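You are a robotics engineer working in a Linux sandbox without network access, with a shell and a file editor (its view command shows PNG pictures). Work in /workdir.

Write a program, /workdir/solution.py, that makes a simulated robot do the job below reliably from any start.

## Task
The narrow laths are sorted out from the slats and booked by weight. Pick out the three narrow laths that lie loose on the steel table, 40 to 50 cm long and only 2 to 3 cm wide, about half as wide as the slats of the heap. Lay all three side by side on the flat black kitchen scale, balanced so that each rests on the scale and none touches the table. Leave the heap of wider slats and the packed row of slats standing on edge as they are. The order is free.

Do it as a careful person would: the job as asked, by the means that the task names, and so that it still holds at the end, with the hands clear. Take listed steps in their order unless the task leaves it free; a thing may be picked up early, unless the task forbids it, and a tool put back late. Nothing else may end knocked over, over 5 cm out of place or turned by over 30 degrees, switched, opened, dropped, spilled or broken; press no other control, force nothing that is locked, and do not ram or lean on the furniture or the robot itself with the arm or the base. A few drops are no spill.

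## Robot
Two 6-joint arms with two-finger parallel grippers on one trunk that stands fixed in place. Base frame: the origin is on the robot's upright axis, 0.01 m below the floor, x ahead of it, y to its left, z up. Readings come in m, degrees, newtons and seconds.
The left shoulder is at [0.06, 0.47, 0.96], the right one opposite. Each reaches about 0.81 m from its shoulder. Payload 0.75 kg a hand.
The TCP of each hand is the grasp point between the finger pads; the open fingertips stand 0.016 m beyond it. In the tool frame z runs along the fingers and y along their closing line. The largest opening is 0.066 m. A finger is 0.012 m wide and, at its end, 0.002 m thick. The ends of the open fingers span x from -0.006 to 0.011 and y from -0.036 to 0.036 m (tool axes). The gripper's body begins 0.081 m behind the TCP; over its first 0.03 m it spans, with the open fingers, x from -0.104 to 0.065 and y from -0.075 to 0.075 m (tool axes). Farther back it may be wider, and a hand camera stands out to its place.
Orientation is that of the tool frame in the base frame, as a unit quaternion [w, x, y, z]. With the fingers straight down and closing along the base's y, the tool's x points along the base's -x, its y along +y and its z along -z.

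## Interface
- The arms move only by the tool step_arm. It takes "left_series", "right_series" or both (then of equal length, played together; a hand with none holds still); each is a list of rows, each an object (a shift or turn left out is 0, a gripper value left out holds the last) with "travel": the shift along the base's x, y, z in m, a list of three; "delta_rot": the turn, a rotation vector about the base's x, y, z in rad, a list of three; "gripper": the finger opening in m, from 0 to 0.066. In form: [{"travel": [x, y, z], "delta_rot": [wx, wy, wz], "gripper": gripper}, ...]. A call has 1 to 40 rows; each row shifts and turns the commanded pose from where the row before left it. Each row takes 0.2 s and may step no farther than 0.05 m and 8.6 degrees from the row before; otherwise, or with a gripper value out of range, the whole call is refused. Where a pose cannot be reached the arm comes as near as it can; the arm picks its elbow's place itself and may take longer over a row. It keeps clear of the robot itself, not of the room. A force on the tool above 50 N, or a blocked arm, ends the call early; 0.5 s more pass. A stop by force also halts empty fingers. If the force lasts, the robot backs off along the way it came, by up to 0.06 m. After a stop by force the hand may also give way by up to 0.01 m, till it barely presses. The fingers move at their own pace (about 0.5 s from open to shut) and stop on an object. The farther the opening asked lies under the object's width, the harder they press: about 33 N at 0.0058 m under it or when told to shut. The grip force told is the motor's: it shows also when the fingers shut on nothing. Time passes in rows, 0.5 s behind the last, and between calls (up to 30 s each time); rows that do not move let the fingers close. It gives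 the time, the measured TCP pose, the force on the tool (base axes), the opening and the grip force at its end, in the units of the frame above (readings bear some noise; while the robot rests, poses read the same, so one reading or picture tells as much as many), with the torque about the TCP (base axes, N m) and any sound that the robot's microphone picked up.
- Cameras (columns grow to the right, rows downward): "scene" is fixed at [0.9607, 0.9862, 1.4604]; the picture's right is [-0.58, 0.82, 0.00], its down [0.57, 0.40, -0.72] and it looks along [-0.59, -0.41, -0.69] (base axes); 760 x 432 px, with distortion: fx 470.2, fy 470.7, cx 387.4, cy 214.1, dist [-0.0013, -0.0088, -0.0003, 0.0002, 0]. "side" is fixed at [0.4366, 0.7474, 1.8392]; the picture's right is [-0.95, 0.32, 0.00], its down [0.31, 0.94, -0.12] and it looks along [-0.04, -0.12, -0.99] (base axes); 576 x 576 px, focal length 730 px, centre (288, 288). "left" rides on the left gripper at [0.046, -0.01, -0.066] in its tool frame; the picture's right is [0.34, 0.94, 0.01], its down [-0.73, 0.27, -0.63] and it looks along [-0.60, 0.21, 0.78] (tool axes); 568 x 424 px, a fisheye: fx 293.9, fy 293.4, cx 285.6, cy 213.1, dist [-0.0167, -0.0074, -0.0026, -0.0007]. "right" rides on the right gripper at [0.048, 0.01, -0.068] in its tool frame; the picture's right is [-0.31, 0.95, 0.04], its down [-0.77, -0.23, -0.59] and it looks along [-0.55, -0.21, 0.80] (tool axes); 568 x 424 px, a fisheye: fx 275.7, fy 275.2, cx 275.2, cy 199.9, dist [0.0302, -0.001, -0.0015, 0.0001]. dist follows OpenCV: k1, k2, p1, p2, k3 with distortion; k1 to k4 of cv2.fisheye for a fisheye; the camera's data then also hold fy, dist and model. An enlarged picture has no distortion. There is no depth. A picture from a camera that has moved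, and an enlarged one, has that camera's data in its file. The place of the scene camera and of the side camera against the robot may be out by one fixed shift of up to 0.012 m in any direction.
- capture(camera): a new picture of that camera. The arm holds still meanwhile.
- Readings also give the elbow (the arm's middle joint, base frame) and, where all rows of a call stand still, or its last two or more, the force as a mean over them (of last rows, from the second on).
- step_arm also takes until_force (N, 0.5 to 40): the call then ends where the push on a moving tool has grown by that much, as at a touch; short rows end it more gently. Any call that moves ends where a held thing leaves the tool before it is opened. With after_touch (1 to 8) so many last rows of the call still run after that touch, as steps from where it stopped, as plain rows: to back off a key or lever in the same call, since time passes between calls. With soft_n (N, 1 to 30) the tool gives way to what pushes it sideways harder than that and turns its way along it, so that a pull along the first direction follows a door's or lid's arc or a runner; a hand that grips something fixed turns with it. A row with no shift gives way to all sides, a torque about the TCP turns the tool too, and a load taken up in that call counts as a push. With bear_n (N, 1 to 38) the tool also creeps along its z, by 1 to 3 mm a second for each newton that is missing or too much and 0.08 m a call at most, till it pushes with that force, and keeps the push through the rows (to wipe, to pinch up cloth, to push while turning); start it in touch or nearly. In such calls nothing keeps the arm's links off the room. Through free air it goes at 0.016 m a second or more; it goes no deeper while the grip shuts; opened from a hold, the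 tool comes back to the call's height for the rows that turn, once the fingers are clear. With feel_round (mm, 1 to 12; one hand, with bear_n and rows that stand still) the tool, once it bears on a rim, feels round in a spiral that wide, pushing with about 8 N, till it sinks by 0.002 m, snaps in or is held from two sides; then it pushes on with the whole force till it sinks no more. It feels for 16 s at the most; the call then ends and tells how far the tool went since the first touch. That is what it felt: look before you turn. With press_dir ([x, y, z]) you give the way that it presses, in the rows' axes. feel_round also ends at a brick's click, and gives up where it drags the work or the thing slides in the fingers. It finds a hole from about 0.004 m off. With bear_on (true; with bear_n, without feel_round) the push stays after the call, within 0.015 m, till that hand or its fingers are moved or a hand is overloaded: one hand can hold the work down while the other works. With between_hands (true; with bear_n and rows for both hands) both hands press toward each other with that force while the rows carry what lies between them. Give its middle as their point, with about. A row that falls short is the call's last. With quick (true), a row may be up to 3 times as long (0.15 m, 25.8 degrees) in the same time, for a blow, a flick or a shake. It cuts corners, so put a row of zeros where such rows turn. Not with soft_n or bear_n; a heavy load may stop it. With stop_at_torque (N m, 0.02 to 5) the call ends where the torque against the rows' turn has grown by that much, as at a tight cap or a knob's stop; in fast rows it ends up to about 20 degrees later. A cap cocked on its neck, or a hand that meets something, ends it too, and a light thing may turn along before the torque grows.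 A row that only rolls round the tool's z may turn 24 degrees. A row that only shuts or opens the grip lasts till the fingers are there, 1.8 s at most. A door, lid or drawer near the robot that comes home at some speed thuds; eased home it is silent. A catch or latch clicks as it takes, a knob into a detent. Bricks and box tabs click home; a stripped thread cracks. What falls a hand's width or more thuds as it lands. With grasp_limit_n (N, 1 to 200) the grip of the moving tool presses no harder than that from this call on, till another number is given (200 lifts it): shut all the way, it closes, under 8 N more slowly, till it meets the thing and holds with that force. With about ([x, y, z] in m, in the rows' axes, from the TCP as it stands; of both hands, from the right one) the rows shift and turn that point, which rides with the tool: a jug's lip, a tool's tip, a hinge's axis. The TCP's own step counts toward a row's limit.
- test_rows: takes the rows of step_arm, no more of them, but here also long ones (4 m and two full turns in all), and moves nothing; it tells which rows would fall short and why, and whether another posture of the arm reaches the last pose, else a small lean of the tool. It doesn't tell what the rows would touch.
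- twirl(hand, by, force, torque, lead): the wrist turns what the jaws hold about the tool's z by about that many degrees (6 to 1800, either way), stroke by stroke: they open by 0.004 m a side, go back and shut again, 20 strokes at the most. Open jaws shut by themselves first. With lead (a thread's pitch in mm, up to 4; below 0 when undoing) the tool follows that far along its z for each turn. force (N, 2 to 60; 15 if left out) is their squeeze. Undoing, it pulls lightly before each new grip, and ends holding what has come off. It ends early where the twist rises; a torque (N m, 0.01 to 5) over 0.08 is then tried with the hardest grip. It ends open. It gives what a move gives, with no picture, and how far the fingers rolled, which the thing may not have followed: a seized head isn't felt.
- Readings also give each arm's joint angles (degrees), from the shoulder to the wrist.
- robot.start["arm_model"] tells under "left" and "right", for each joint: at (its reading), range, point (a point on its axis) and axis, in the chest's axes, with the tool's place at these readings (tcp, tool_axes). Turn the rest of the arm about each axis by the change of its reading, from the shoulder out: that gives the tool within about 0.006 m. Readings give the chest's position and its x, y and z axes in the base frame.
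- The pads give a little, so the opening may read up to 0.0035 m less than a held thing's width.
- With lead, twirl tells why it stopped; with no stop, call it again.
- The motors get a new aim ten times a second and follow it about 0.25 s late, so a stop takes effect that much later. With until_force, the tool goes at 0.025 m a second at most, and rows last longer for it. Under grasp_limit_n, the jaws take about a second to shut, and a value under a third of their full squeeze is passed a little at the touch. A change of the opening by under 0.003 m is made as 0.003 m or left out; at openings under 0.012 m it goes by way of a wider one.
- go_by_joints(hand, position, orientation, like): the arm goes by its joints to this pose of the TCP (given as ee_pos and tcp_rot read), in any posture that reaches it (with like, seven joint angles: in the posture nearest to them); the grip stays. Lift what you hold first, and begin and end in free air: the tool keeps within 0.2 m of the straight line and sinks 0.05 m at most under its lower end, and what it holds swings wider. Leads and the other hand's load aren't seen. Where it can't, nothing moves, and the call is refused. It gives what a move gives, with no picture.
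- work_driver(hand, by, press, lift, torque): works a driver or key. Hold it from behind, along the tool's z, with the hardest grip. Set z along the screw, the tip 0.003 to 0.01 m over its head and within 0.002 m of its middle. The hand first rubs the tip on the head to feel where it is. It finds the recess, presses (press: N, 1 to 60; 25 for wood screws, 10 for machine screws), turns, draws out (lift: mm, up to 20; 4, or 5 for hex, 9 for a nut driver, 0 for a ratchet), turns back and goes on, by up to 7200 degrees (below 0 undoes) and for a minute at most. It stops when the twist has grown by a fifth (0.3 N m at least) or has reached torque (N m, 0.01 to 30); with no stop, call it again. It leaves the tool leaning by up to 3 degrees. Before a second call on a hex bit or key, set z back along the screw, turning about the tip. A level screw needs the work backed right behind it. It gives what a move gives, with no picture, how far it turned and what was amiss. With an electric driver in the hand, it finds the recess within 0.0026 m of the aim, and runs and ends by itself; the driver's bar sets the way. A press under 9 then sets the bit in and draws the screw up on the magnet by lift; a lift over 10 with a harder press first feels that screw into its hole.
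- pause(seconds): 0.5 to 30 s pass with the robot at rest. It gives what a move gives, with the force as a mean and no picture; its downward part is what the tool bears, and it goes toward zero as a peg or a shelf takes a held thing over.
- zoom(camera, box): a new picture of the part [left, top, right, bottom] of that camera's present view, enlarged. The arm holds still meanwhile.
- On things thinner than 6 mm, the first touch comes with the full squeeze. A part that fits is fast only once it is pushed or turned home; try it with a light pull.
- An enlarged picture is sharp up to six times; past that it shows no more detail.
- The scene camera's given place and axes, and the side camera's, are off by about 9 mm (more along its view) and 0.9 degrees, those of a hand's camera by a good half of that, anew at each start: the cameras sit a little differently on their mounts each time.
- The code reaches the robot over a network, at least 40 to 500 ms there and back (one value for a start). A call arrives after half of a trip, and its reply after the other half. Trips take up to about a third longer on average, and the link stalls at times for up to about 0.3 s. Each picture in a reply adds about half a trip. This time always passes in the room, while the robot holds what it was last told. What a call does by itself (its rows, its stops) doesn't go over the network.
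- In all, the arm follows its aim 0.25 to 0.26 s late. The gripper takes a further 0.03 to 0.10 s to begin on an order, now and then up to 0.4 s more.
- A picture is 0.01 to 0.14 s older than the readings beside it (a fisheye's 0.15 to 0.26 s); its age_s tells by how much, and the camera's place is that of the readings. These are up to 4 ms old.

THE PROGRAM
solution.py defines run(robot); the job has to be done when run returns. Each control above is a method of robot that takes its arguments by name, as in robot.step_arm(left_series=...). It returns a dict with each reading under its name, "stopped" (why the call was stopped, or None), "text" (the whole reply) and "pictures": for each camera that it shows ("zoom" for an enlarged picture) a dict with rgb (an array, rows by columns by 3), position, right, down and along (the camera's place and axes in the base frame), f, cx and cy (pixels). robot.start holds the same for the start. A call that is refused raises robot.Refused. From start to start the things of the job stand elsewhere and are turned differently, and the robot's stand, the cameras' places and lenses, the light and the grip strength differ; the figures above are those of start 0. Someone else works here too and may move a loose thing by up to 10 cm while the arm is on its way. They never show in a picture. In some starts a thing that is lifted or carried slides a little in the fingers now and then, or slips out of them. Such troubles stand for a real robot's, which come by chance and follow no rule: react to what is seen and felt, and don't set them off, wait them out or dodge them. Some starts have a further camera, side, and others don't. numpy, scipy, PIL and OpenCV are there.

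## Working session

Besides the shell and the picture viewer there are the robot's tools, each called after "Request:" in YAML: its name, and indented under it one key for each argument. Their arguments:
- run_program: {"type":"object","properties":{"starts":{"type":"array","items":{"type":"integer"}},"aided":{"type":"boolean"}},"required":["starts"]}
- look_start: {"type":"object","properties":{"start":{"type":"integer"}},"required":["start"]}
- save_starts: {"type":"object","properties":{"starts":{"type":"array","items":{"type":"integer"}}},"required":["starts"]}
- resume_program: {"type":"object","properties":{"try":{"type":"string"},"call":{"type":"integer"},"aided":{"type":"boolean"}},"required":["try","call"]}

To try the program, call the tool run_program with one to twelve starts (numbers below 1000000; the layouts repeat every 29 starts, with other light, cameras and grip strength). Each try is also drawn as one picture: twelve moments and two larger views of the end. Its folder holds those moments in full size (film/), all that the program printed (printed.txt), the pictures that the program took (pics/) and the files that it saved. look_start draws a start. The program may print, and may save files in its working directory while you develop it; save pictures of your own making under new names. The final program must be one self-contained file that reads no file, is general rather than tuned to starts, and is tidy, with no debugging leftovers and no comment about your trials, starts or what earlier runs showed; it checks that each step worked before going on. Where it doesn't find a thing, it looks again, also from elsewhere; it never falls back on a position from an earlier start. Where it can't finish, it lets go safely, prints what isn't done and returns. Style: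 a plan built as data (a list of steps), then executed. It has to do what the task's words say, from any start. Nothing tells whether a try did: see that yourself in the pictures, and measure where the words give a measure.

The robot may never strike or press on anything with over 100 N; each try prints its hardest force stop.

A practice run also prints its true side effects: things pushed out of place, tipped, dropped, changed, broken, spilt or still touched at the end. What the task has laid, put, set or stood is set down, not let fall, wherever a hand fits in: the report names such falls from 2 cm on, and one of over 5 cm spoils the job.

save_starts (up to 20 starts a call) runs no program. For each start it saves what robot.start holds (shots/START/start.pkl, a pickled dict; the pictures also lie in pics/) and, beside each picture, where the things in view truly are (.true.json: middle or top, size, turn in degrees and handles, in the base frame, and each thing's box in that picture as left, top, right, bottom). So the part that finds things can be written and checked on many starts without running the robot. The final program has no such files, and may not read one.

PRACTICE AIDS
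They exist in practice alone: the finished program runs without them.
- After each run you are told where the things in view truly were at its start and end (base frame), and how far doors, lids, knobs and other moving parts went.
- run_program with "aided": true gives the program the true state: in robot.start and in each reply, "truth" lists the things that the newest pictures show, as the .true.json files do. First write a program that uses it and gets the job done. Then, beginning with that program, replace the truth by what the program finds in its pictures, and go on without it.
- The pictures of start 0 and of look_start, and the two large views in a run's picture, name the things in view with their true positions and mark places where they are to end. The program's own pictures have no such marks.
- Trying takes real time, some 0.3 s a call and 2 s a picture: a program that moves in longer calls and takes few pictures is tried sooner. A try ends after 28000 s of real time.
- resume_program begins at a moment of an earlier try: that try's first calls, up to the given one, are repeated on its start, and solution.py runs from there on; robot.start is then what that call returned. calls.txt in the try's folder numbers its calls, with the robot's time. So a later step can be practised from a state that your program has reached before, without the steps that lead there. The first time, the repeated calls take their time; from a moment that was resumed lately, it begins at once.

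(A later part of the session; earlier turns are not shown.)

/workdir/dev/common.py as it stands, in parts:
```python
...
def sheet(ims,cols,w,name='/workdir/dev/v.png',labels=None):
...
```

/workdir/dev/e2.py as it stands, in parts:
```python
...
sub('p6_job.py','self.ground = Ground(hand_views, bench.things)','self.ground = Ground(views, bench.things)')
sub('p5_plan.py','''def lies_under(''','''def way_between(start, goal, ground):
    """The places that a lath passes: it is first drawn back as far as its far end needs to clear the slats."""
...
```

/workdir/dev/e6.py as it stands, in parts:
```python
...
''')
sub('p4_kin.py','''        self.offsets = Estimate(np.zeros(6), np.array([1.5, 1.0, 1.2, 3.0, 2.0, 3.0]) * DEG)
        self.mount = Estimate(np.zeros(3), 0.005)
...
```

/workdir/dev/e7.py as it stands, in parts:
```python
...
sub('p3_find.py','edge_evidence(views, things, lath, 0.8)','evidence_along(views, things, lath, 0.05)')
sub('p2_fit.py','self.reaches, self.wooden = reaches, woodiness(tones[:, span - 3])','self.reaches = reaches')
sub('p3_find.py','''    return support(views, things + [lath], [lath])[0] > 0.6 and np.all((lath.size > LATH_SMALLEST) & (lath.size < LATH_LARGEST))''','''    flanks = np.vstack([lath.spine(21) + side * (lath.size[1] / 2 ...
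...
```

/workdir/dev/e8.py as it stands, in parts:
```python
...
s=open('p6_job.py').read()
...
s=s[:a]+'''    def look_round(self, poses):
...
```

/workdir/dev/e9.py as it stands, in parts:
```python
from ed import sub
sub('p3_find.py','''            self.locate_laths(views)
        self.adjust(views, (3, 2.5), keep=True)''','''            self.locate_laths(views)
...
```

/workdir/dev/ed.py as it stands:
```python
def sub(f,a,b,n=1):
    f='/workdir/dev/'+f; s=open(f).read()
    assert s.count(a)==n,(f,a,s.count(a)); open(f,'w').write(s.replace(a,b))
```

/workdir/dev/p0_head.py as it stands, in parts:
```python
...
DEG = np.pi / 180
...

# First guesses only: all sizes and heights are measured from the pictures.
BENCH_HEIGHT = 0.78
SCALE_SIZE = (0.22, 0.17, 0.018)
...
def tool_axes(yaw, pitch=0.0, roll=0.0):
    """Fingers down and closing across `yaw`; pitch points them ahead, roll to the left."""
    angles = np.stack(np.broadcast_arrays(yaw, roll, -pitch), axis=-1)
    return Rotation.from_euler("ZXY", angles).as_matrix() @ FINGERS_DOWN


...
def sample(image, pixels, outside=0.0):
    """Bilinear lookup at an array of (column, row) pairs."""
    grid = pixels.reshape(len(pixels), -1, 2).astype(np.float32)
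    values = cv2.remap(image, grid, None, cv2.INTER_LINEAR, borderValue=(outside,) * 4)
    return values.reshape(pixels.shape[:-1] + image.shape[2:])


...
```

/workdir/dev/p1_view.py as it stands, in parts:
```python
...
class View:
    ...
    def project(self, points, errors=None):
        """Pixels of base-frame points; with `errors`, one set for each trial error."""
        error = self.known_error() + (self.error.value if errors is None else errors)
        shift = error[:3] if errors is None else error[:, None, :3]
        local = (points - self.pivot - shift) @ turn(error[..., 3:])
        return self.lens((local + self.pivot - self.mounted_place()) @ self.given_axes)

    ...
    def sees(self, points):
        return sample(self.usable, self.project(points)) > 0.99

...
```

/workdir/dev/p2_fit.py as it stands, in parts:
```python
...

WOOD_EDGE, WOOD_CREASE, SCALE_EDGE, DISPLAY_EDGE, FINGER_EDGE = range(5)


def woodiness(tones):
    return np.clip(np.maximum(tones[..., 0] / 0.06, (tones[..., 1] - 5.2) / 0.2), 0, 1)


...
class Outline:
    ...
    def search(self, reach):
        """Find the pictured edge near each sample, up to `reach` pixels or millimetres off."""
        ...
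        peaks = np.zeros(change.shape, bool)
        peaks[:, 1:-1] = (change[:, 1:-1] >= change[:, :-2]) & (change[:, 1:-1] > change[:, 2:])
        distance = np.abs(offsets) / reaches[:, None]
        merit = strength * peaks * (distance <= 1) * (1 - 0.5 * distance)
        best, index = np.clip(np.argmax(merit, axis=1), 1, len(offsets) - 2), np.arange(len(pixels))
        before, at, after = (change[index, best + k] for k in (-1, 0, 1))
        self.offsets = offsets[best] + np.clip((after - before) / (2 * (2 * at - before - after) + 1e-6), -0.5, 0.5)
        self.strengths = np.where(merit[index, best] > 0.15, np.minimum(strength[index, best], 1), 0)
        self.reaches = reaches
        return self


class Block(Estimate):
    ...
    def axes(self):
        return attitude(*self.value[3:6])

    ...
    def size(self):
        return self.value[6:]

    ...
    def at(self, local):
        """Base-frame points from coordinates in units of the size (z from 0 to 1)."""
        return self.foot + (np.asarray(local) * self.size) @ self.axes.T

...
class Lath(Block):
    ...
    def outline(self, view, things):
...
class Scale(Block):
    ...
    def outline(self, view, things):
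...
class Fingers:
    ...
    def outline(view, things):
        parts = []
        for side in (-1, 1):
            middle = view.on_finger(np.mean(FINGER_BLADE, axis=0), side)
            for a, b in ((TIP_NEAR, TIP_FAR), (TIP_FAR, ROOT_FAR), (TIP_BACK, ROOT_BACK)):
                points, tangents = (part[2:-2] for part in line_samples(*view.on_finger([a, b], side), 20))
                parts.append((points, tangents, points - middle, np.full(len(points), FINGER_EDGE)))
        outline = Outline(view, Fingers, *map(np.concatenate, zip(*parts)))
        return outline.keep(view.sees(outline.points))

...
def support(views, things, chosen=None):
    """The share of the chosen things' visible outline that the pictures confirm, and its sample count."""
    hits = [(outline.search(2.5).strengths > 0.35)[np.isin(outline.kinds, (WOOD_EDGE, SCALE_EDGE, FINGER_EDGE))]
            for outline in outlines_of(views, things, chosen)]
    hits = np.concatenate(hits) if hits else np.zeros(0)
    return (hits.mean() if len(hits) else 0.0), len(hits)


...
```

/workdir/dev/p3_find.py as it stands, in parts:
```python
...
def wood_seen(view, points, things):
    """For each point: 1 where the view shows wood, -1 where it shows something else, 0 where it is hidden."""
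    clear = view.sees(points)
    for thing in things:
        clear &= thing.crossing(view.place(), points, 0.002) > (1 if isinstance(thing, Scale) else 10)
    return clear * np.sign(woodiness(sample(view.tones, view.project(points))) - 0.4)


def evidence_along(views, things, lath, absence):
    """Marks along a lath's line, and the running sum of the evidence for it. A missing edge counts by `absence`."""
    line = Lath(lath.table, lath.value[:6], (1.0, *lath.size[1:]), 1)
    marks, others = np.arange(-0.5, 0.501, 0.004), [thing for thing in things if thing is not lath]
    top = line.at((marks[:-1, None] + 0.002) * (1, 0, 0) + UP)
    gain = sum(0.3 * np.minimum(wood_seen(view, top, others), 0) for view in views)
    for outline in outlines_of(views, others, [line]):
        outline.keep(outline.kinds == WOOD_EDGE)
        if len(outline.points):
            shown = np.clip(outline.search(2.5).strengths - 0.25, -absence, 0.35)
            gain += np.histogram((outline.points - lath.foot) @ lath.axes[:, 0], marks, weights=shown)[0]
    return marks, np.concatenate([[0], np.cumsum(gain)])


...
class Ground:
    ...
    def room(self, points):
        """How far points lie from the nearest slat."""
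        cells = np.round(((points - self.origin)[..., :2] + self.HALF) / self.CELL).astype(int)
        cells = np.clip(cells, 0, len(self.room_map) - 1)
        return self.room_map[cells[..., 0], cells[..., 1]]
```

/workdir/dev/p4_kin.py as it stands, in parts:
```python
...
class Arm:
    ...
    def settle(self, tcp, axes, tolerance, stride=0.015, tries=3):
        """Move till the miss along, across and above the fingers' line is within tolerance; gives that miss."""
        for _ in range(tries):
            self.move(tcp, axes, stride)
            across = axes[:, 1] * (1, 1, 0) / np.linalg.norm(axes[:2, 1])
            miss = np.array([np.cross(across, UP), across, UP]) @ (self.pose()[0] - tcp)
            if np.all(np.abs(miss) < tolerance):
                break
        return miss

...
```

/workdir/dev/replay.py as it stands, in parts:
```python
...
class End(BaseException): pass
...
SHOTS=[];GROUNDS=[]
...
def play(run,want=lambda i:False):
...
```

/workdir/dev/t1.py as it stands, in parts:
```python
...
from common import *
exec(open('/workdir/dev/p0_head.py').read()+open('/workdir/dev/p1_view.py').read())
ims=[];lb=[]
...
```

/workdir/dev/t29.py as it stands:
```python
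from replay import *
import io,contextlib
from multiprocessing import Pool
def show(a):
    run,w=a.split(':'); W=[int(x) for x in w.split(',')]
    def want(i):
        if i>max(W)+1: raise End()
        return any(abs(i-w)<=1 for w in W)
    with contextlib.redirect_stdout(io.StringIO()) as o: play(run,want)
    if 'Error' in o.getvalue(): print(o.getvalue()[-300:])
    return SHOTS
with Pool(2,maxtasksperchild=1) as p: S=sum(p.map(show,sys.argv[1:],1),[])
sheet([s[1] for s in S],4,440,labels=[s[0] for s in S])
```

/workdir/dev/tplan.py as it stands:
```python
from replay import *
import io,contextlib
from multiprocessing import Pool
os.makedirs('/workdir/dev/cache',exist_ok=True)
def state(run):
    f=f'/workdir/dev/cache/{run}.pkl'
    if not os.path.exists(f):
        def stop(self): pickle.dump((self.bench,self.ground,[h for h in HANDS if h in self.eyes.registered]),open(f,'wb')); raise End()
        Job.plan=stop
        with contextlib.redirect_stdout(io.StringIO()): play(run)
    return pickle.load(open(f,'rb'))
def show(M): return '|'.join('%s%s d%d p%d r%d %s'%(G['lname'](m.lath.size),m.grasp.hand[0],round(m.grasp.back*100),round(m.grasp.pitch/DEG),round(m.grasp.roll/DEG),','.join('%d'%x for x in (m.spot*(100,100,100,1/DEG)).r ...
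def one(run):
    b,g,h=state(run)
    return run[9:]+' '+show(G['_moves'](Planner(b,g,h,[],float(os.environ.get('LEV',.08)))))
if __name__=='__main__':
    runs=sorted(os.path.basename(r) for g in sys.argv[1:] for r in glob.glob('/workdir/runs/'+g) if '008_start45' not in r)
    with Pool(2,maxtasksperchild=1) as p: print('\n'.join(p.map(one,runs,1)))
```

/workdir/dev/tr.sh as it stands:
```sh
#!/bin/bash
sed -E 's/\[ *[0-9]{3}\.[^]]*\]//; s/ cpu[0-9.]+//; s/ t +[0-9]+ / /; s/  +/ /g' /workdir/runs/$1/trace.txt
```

View /workdir/dev/v.png

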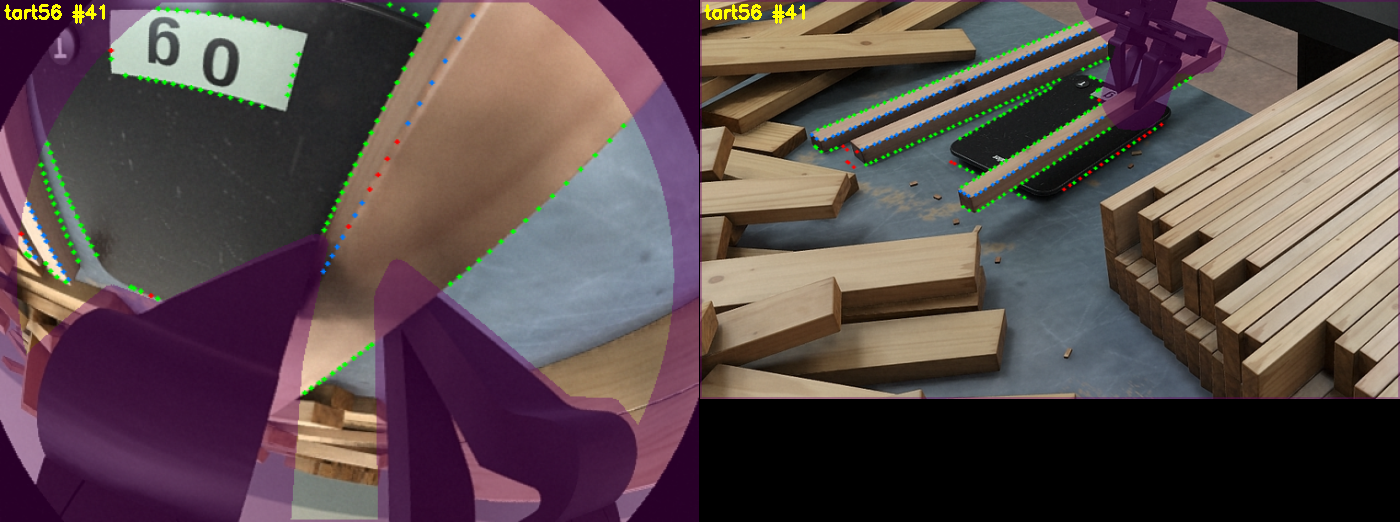

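```bash
cd /workdir/dev; cat > t31.py <<'E'
from replay import *
import io,contextlib
def want(i):
    if i>155: raise End()
    return i==154
with contextlib.redirect_stdout(io.StringIO()) as o: play('010_start65',want)
g,views,things=GROUNDS[0]
m=np.clip(g.room_map/0.1*255,0,255).astype('uint8'); m=cv2.cvtColor(m,cv2.COLOR_GRAY2RGB); m[g.room_map==0]=(200,120,0)
m=cv2.resize(m,None,fx=3,fy=3,interpolation=0)
for t in things:
    P=t.at([(-.5,-.5,0),(.5,-.5,0),(.5,.5,0),(-.5,.5,0)]); c=((P-g.origin)[:,:2]+g.HALF)/g.CELL*3+1
    cv2.polylines(m,[c[:,::-1].astype('int32')],True,(0,0,255),1)
A=[t for t in things[1:] if t.size[1]<0.025][0]
for d in np.arange(-.02,.07,.01):
    print(round(d,2),[round(float(g.room(A.foot-d*A.axes[:,0]+tool_axes(A.yaw,p*DEG)@(0,0.075,-0.097))),3) for p in (0,10,20,25,30,35)])
sheet([m[::-1,::-1].copy()]+[s[1] for s in SHOTS[1:]],3,620)
E
python t31.py
```

```text
-0.02 [0.036, 0.03, 0.024, 0.02, 0.017, 0.018]
-0.01 [0.03, 0.028, 0.02, 0.017, 0.016, 0.016]
0.0 [0.028, 0.024, 0.018, 0.016, 0.012, 0.012]
0.01 [0.024, 0.02, 0.016, 0.012, 0.008, 0.009]
0.02 [0.02, 0.02, 0.012, 0.008, 0.008, 0.008]
0.03 [0.017, 0.016, 0.008, 0.008, 0.006, 0.011]
0.04 [0.016, 0.012, 0.008, 0.009, 0.009, 0.008]
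0.05 [0.012, 0.006, 0.009, 0.011, 0.008, 0.006]
0.06 [0.008, 0.006, 0.011, 0.008, 0.009, 0.009]
```

View /workdir/dev/v.png

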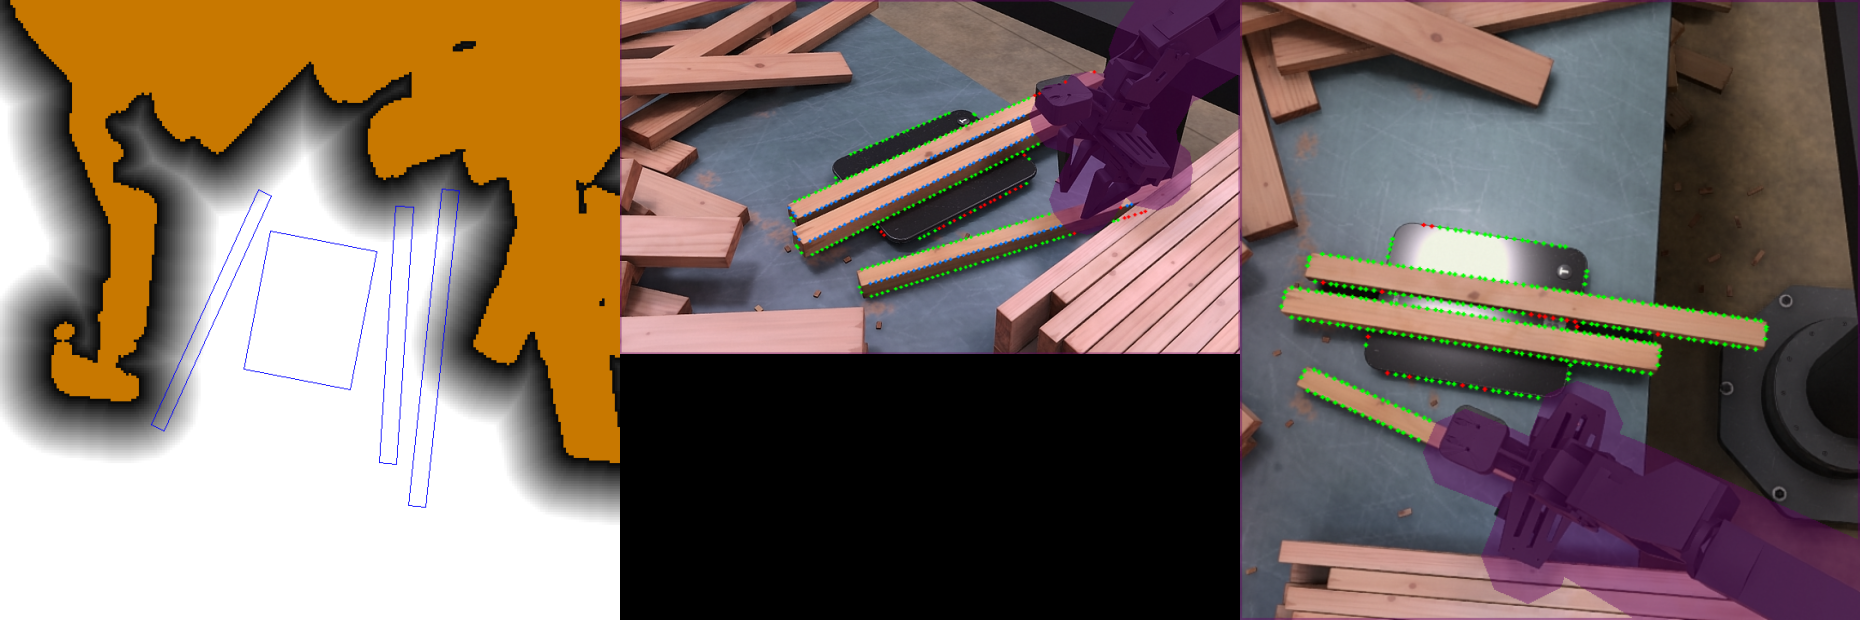

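```bash
cd /workdir/dev; cat t28.py t22.py | head -50; cat > t32.py <<'E'
from replay import *
import io,contextlib
run=sys.argv[1]; n=int(sys.argv[2]) if len(sys.argv)>2 else 1; c=[0]
def want(i):
    c[0]+=1
    if c[0]>n: raise End()
    return c[0]==n
with contextlib.redirect_stdout(io.StringIO()) as o: play(run,want)
sheet([s[1] for s in SHOTS],3,600,labels=[s[0] for s in SHOTS])
E
python t32.py 010_start68
```

```text
from tsurvey import *
def show(a):
    out=[]
    def upd(self,views,*x,**k):
        r=replay._upd(self,views,*x,**k); out.extend((a[0][4:]+a[1],draw(v,self.things)) for v in views if v.usable.any()); return r
    Bench.update=upd; print(one(a)); return out
with Pool(2,maxtasksperchild=1) as p: S=sum(p.map(show,[tuple(a.split(':')) for a in sys.argv[1:]],1),[])
sheet([s[1] for s in S],4,440,labels=[s[0] for s in S])
from replay import *
import io,contextlib
class Stop(BaseException): pass
def stop(self): raise End()
Job.plan=stop
ims=[];lab=[]
for run in sys.argv[1:]:
    GROUNDS.clear()
    with contextlib.redirect_stdout(io.StringIO()): play(run)
    g,views,things=GROUNDS[0]
    acc=np.zeros((241,241,3));n=np.zeros((241,241,1))+1e-6
    for v in views:
        top=TopView(v,g.origin,g.HALF,g.CELL); u=(top.usable>0.99)[...,None]; acc+=u*sample(v.rgb,top.pixels); n+=u
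    im=(acc/n).astype('uint8'); im=cv2.resize(im,None,fx=2,fy=2)
    m=cv2.resize((g.room_map==0).astype('uint8'),None,fx=2,fy=2,interpolation=0)
    cv2.drawContours(im,cv2.findContours(m,cv2.RETR_LIST,cv2.CHAIN_APPROX_NONE)[0],-1,(255,0,0),1)
    e=cv2.resize(g.inside(top.points),None,fx=2,fy=2); im[np.abs(e)<0.0015]=(0,255,0)
    ims.append(np.ascontiguousarray(im[::-1,::-1])); lab.append('%s %d %.2f'%(run[4:],len(views),g.edge))
sheet(ims,3 if len(ims)<7 else 4,482 if len(ims)<7 else 380,labels=lab)
```

View /workdir/dev/v.png

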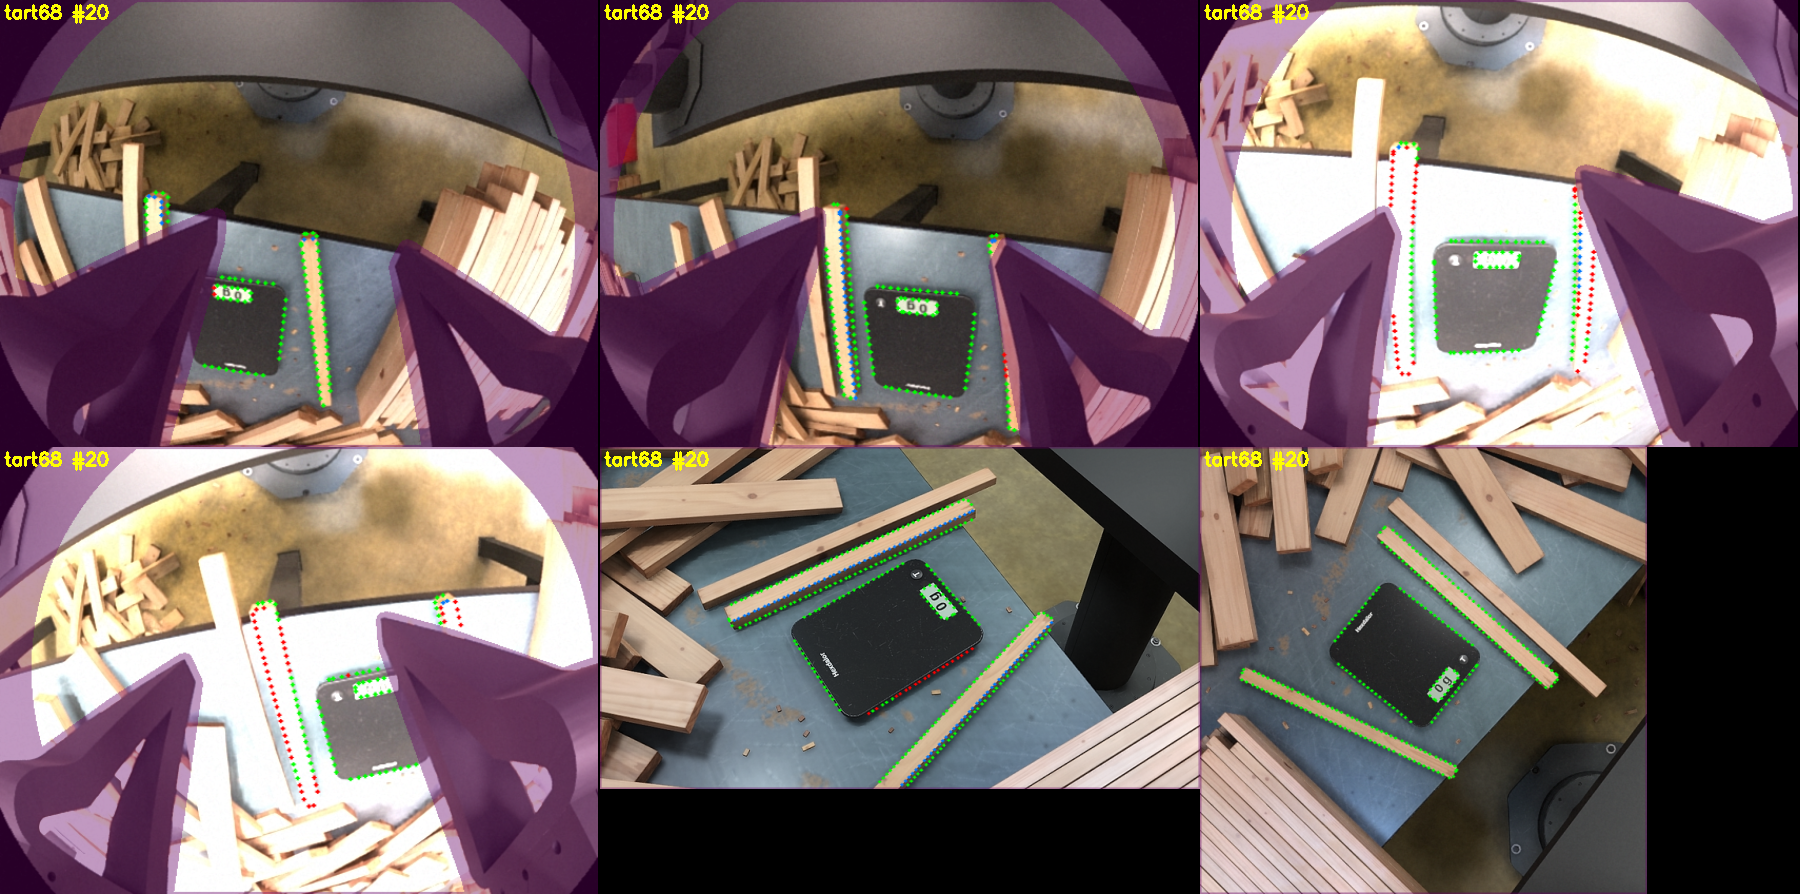

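```bash
cd /workdir/dev; bash tr.sh 010_start68 | grep -E ' r r0' | cut -c1-20 | tr '\n' ' '; python t29.py 010_start68:97,106 010_start68:228,237
```

```text
hover # 92 F25 r r0. straddle #100 F15 r  grip #101 F 6 r r0.4 lift #106 F 9 r r0.4 carry #113 F23 r r0. lower #115 F19 r r0. release #123 F 8 r r hover #186 F19 r r0. straddle #194 F13 r  grip #195 F 9 r r0.5 lift #201 F21 r r0.5 carry #207 F26 r r0. lower #209 F15 r r0. release #217 F10 r r hover #224 F21 r r0. straddle #231 F14 r  grip #232 F 5 r r0.4 lift #237 F10 r r0.4 carry #249 F23 r r0. lower #252 F20 r r0. release #260 F 9 r r 
```

View /workdir/dev/v.png

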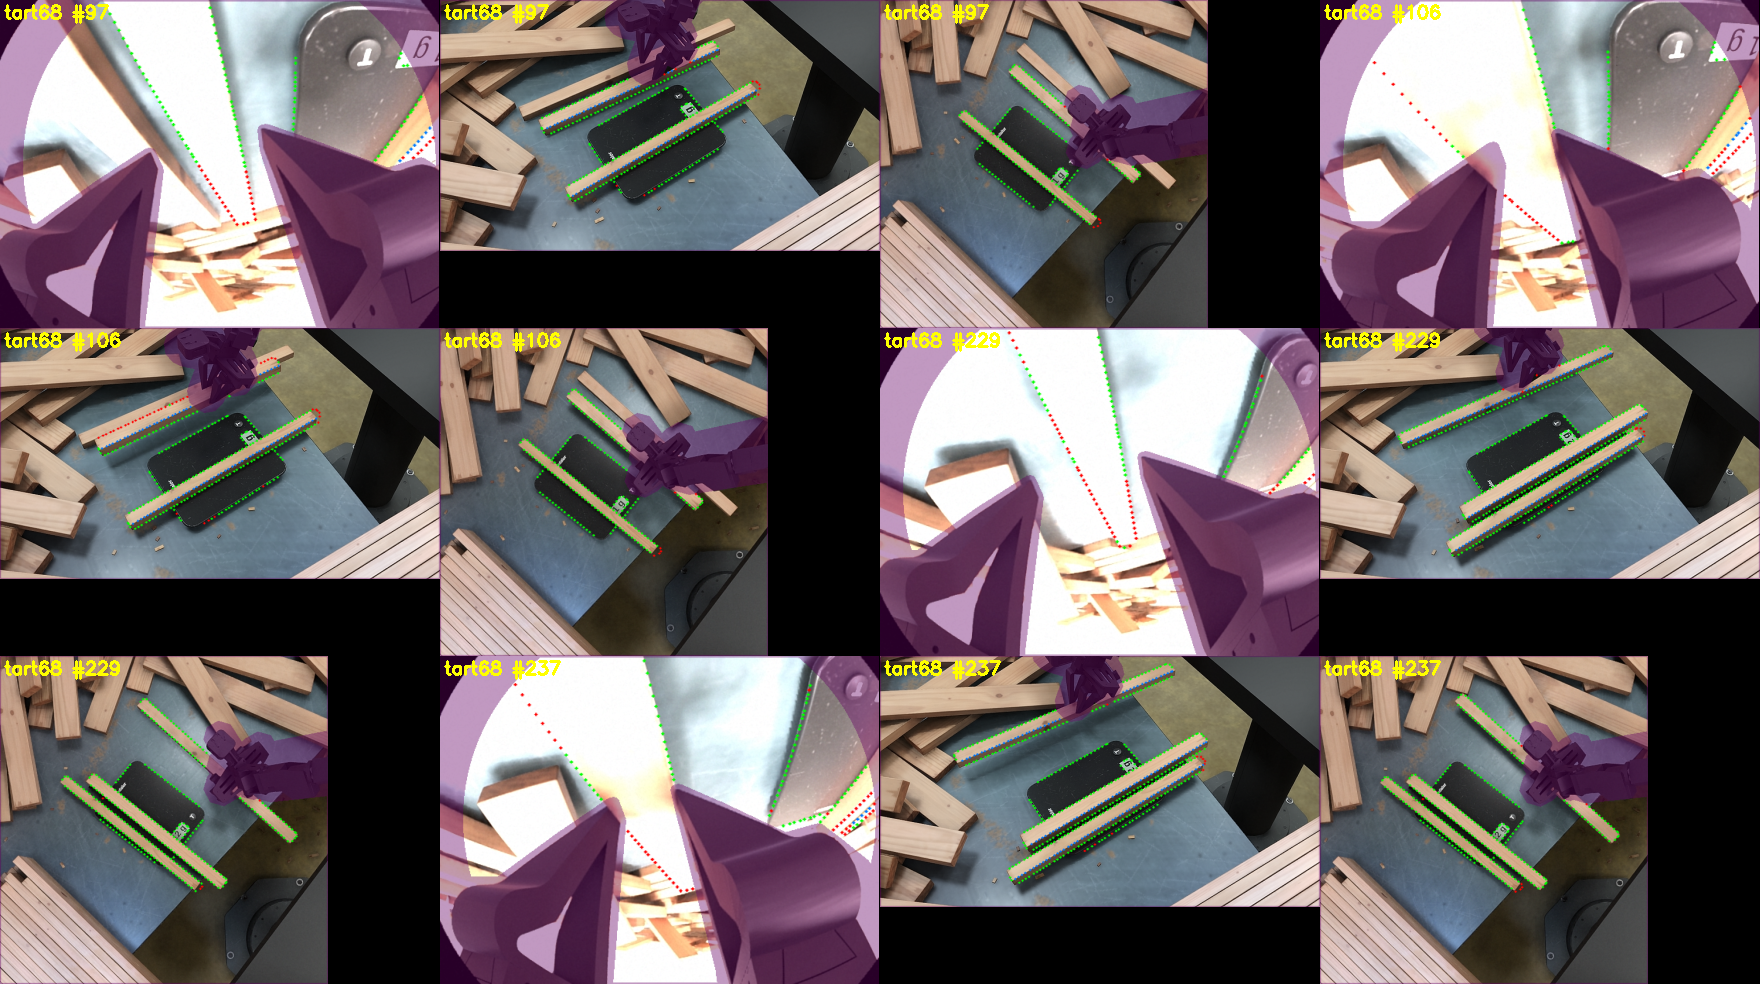

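```bash
cd /workdir/dev; LEV=0.045 OMP_NUM_THREADS=1 python tplan.py '00[789]*' '010*' > /tmp/plan_old.txt; python - <<'E'
from ed import sub
sub('p0_head.py','''    grid = pixels.reshape(len(pixels), -1, 2).astype(np.float32)
''','''    if not len(pixels):
        return np.zeros(pixels.shape[:-1] + image.shape[2:])
    grid = pixels.reshape(len(pixels), -1, 2).astype(np.float32)
''')
sub('p0_head.py','if not len(pixels):','if not pixels.size:')
sub('p2_fit.py','''def woodiness(tones):
''','''def burnt_out(tones):
    return tones[..., 1] > 5.53


def woodiness(tones):
''')
sub('p2_fit.py','''        self.reaches = reaches
        return self
''','''        self.reaches = reaches
        self.telling = (self.strengths > 0.35) | ~burnt_out(tones[:, span + 3])
        return self
''')
sub('p2_fit.py','''    hits = [(outline.search(2.5).strengths > 0.35)[np.isin(outline.kinds, (WOOD_EDGE, SCALE_EDGE, FINGER_EDGE))]
''','''    hits = [outline.search(2.5).strengths[outline.telling & np.isin(outline.kinds, SILHOUETTES)] > 0.35
''')
sub('p2_fit.py','np.isin(outline.kinds, (WOOD_EDGE, SCALE_EDGE, FINGER_EDGE))','np.isin(outline.kinds, SILHOUETTES)')
sub('p2_fit.py','''FINGER_EDGE = range(5)
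''','''FINGER_EDGE = range(5)
SILHOUETTES = (WOOD_EDGE, SCALE_EDGE, FINGER_EDGE)
''')
sub('p3_find.py','''    """For each point: 1 where the view shows wood, -1 where it shows something else, 0 where it is hidden."""
    clear = view.sees(points)
''','''    """For each point: 1 where the view shows wood, -1 where it shows something else, 0 where it can't tell."""
    tones = sample(view.tones, view.project(points))
    clear = view.sees(points) & ~burnt_out(tones)
''')
sub('p3_find.py','woodiness(sample(view.tones, view.project(points)))','woodiness(tones)')
sub('p3_find.py','marks, weights=shown)[0]','marks, weights=shown * outline.telling)[0]')
sub('p5_plan.py','''        for side in (-1, 1):
            rail_end = tips + axes @ (0, 0.075 * side, -0.097)
            shortfalls.append(np.minimum(0.012 - self.ground.room(rail_end), 0.012) / 0.008)
''','''        shortfalls.append((0.022 - np.min([self.ground.room(tips + axes @ corner) for corner in RAIL_CORNERS], axis=0)) / 0.008)
''')
sub('p0_head.py','''
# First guesses only''','''RAIL_CORNERS = list(itertools.product((-0.02, 0.02), (-0.075, -0.04, 0.04, 0.075), (-0.097,)))  # From the fingertips.

# First guesses only''')
sub('p4_kin.py','''        """Move till the miss along, across and above the fingers' line is within tolerance; gives that miss."""
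''','''        """Move till the miss along, across and above the fingers' line is within tolerance,
        or something holds the hand up; gives that miss."""
''')
sub('p4_kin.py','if np.all(np.abs(miss) < tolerance):','if np.all(np.abs(miss) < tolerance) or miss[2] > 0.014:')
E
LEV=0.045 OMP_NUM_THREADS=1 python tplan.py '00[789]*' '010*' > /tmp/plan_new.txt; python - <<'E'
for a,b in zip(open('/tmp/plan_old.txt'),open('/tmp/plan_new.txt')):
    if a!=b:
        n=a.split()[0]; A=a.strip().split(' ',1)[1].split('|'); B=b.strip().split(' ',1)[1].split('|')
        print(n,[x for x in A if x not in B],'->',[x for x in B if x not in A])
E
OMP_NUM_THREADS=1 python tsurvey.py '010*' | cut -c1-170 | tail -40
```

```text
0 ['Cl d0 p10 r0 -6,-2'] -> ['Cl d5 p0 r0 -6,-2']
15 ['Al d3 p20 r0 -1,6'] -> ['Al d1 p25 r2 -2,6']
19 ['Cr d0 p15 r0 -6,-2'] -> ['Cr d5 p0 r0 -6,-2']
20 ['Al d3 p20 r0 -1,7'] -> ['Al d2 p20 r2 -2,7']
22 ['Cr d3 p10 r0 -10,-14'] -> ['Cr d4 p10 r0 -10,-14']
44 ['Al d2 p20 r0 -1,7'] -> ['Al d-3 p30 r0 -2,7']
48 ['Cr d0 p20 r0 -6,-2'] -> ['Cr d5 p10 r0 -6,-2']
49 ['Al d2 p20 r0 -2,7'] -> ['Al d0 p20 r0 -3,7']
57 ['Al d2 p10 r0 -6,7'] -> ['Al d1 p10 r0 -6,7']
58 ['Cl d1 p5 r0 -6,-2'] -> ['Cl d5 p0 r0 -6,-2']
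61 ['Cl d1 p5 r0 -2,-2'] -> ['Cl d3 p10 r0 -2,-2']
62 ['Cl d2 p5 r0 -3,-2'] -> ['Cl d3 p15 r0 -3,-2']
64 ['Al d3 p15 r0 -3,7'] -> ['Al d0 p20 r0 -3,7']
65 ['Al d5 p25 r0 -1,7'] -> ['Al d3 p25 r2 -3,7']
68 ['Br d3 p30 r2 -3,-2'] -> ['Br d4 p35 r-5 -3,-2']
010_start50 n3 t+2 1 1 1 1 3 1 1 e-0.20 | n3 t+0 4 2 1 1 6 1 1 e-0.20 | BAD n3 t-2 41 1 1 1 95 1 1 e-0.21
010_start59 n3 t-3 1 2 1 1 1 1 1 e-0.20 | BAD n3 t-4 8 5 1 1 23 1 1 e-0.20 | n3 t-4 2 3 1 1 6 1 1 e-0.20
010_start61 n3 t-1 2 1 1 1 3 1 1 e-0.20 | n3 t-3 5 1 1 1 7 1 1 e-0.20 | BAD more views
010_start63 n3 t-3 2 2 1 1 2 2 1 e-0.20 | n3 t-2 1 2 1 1 0 1 1 e-0.20 | BAD n3 t+2 23 7 1 2 60 1 1 e-0.20
010_start66 n3 t+4 1 1 0 0 3 1 1 e-0.20 | BAD n3 t+3 9 1 0 0 12 2 1 e-0.20 | BAD n3 t+3 8 3 1 0 17 1 1 e-0.21
010_start67 n3 t+1 1 0 0 0 5 1 1 e-0.19 | n3 t+1 1 2 1 0 3 1 1 e-0.19 | BAD n3 t+4 43 10 1 1 87 1 1 e-0.19
010_start68 BAD n3 t-9 2 4 1 0 3 2 1 e-0.20 | BAD n2 t-5 21 6 1 0 66 1 2 e-0.00 | BAD n2 t-4 27 6 1 0 57 1 2 e-0.00
11 runs
```

```bash
cd /workdir/dev; cat tsurvey.py; python t28.py 010_start68:noside 010_start59:noside
```

```text
from replay import *
import io,contextlib,copy,replay
from multiprocessing import Pool
def one(a):
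    run,mode=a; cv2.setNumThreads(1); rb=Replay(run); out=[]
    if mode!='all':
        if mode=='noside' and 'side' not in rb.start['pictures']: return ''
        rb.start['pictures'].pop('side',None)
    if mode=='hand':
        fv=Eyes.fixed_views
        def f(self):
            V=fv(self)
            if self.bench.scale is not None: V[0].usable[:]=0
            return V
        Eyes.fixed_views=f
    def stop(self):
        b=self.bench; sc,T=G['true_spots'](self.link.robot)
        if b.scale is None or sc is None: out.append('NOSCALE'); raise End()
        E=[]
        for l in b.laths:
            t,sp=min(T,key=lambda x:np.abs(x[1]-b.scale.spot_of(l))[1]); E.append([*((b.scale.spot_of(l)-sp)*(1e3,1e3,1e3,1/DEG)),*((l.size-t['size'])*1e3)])
        E=np.abs(E).max(0) if E else np.zeros(7); tab=(b.table.value[0]-sc['foot_top_z'][0])*1e3
        bad=len(b.laths)<3 or np.any(E>(8,5,4,1.5,15,3,4)) or abs(tab)>8 or np.cos(b.scale.yaw)<0
        out.append(('BAD ' if bad else '')+'n%d t%+.0f %s e%.2f'%(len(b.laths),tab,' '.join('%.0f'%e for e in E),self.ground.edge)); raise End()
    Job.plan=stop
    with contextlib.redirect_stdout(io.StringIO()) as o:
        try: G['run'](rb)
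        except End: pass
    return out[0] if out else 'BAD '+('ERR '+o.getvalue().strip().split('\n')[-1][:60] if 'Error' in o.getvalue() else 'more views')
if __name__=='__main__':
    runs=sorted(os.path.basename(r) for g in sys.argv[1:] for r in glob.glob('/workdir/runs/'+g))
    with Pool(2,maxtasksperchild=1) as p: R=p.map(one,[(r,m) for r in runs for m in ('all','noside','hand')],1)
    for i,r in enumerate(runs):
        if os.environ.get('ALL') or any('BAD' in x for x in R[3*i:3*i+3]): print(r,' | '.join(R[3*i:3*i+3]))
    print(len(runs),'runs')
BAD n3 t-4 8 5 1 1 23 1 1 e-0.20
BAD n2 t-5 21 6 1 0 66 1 2 e-0.00
```

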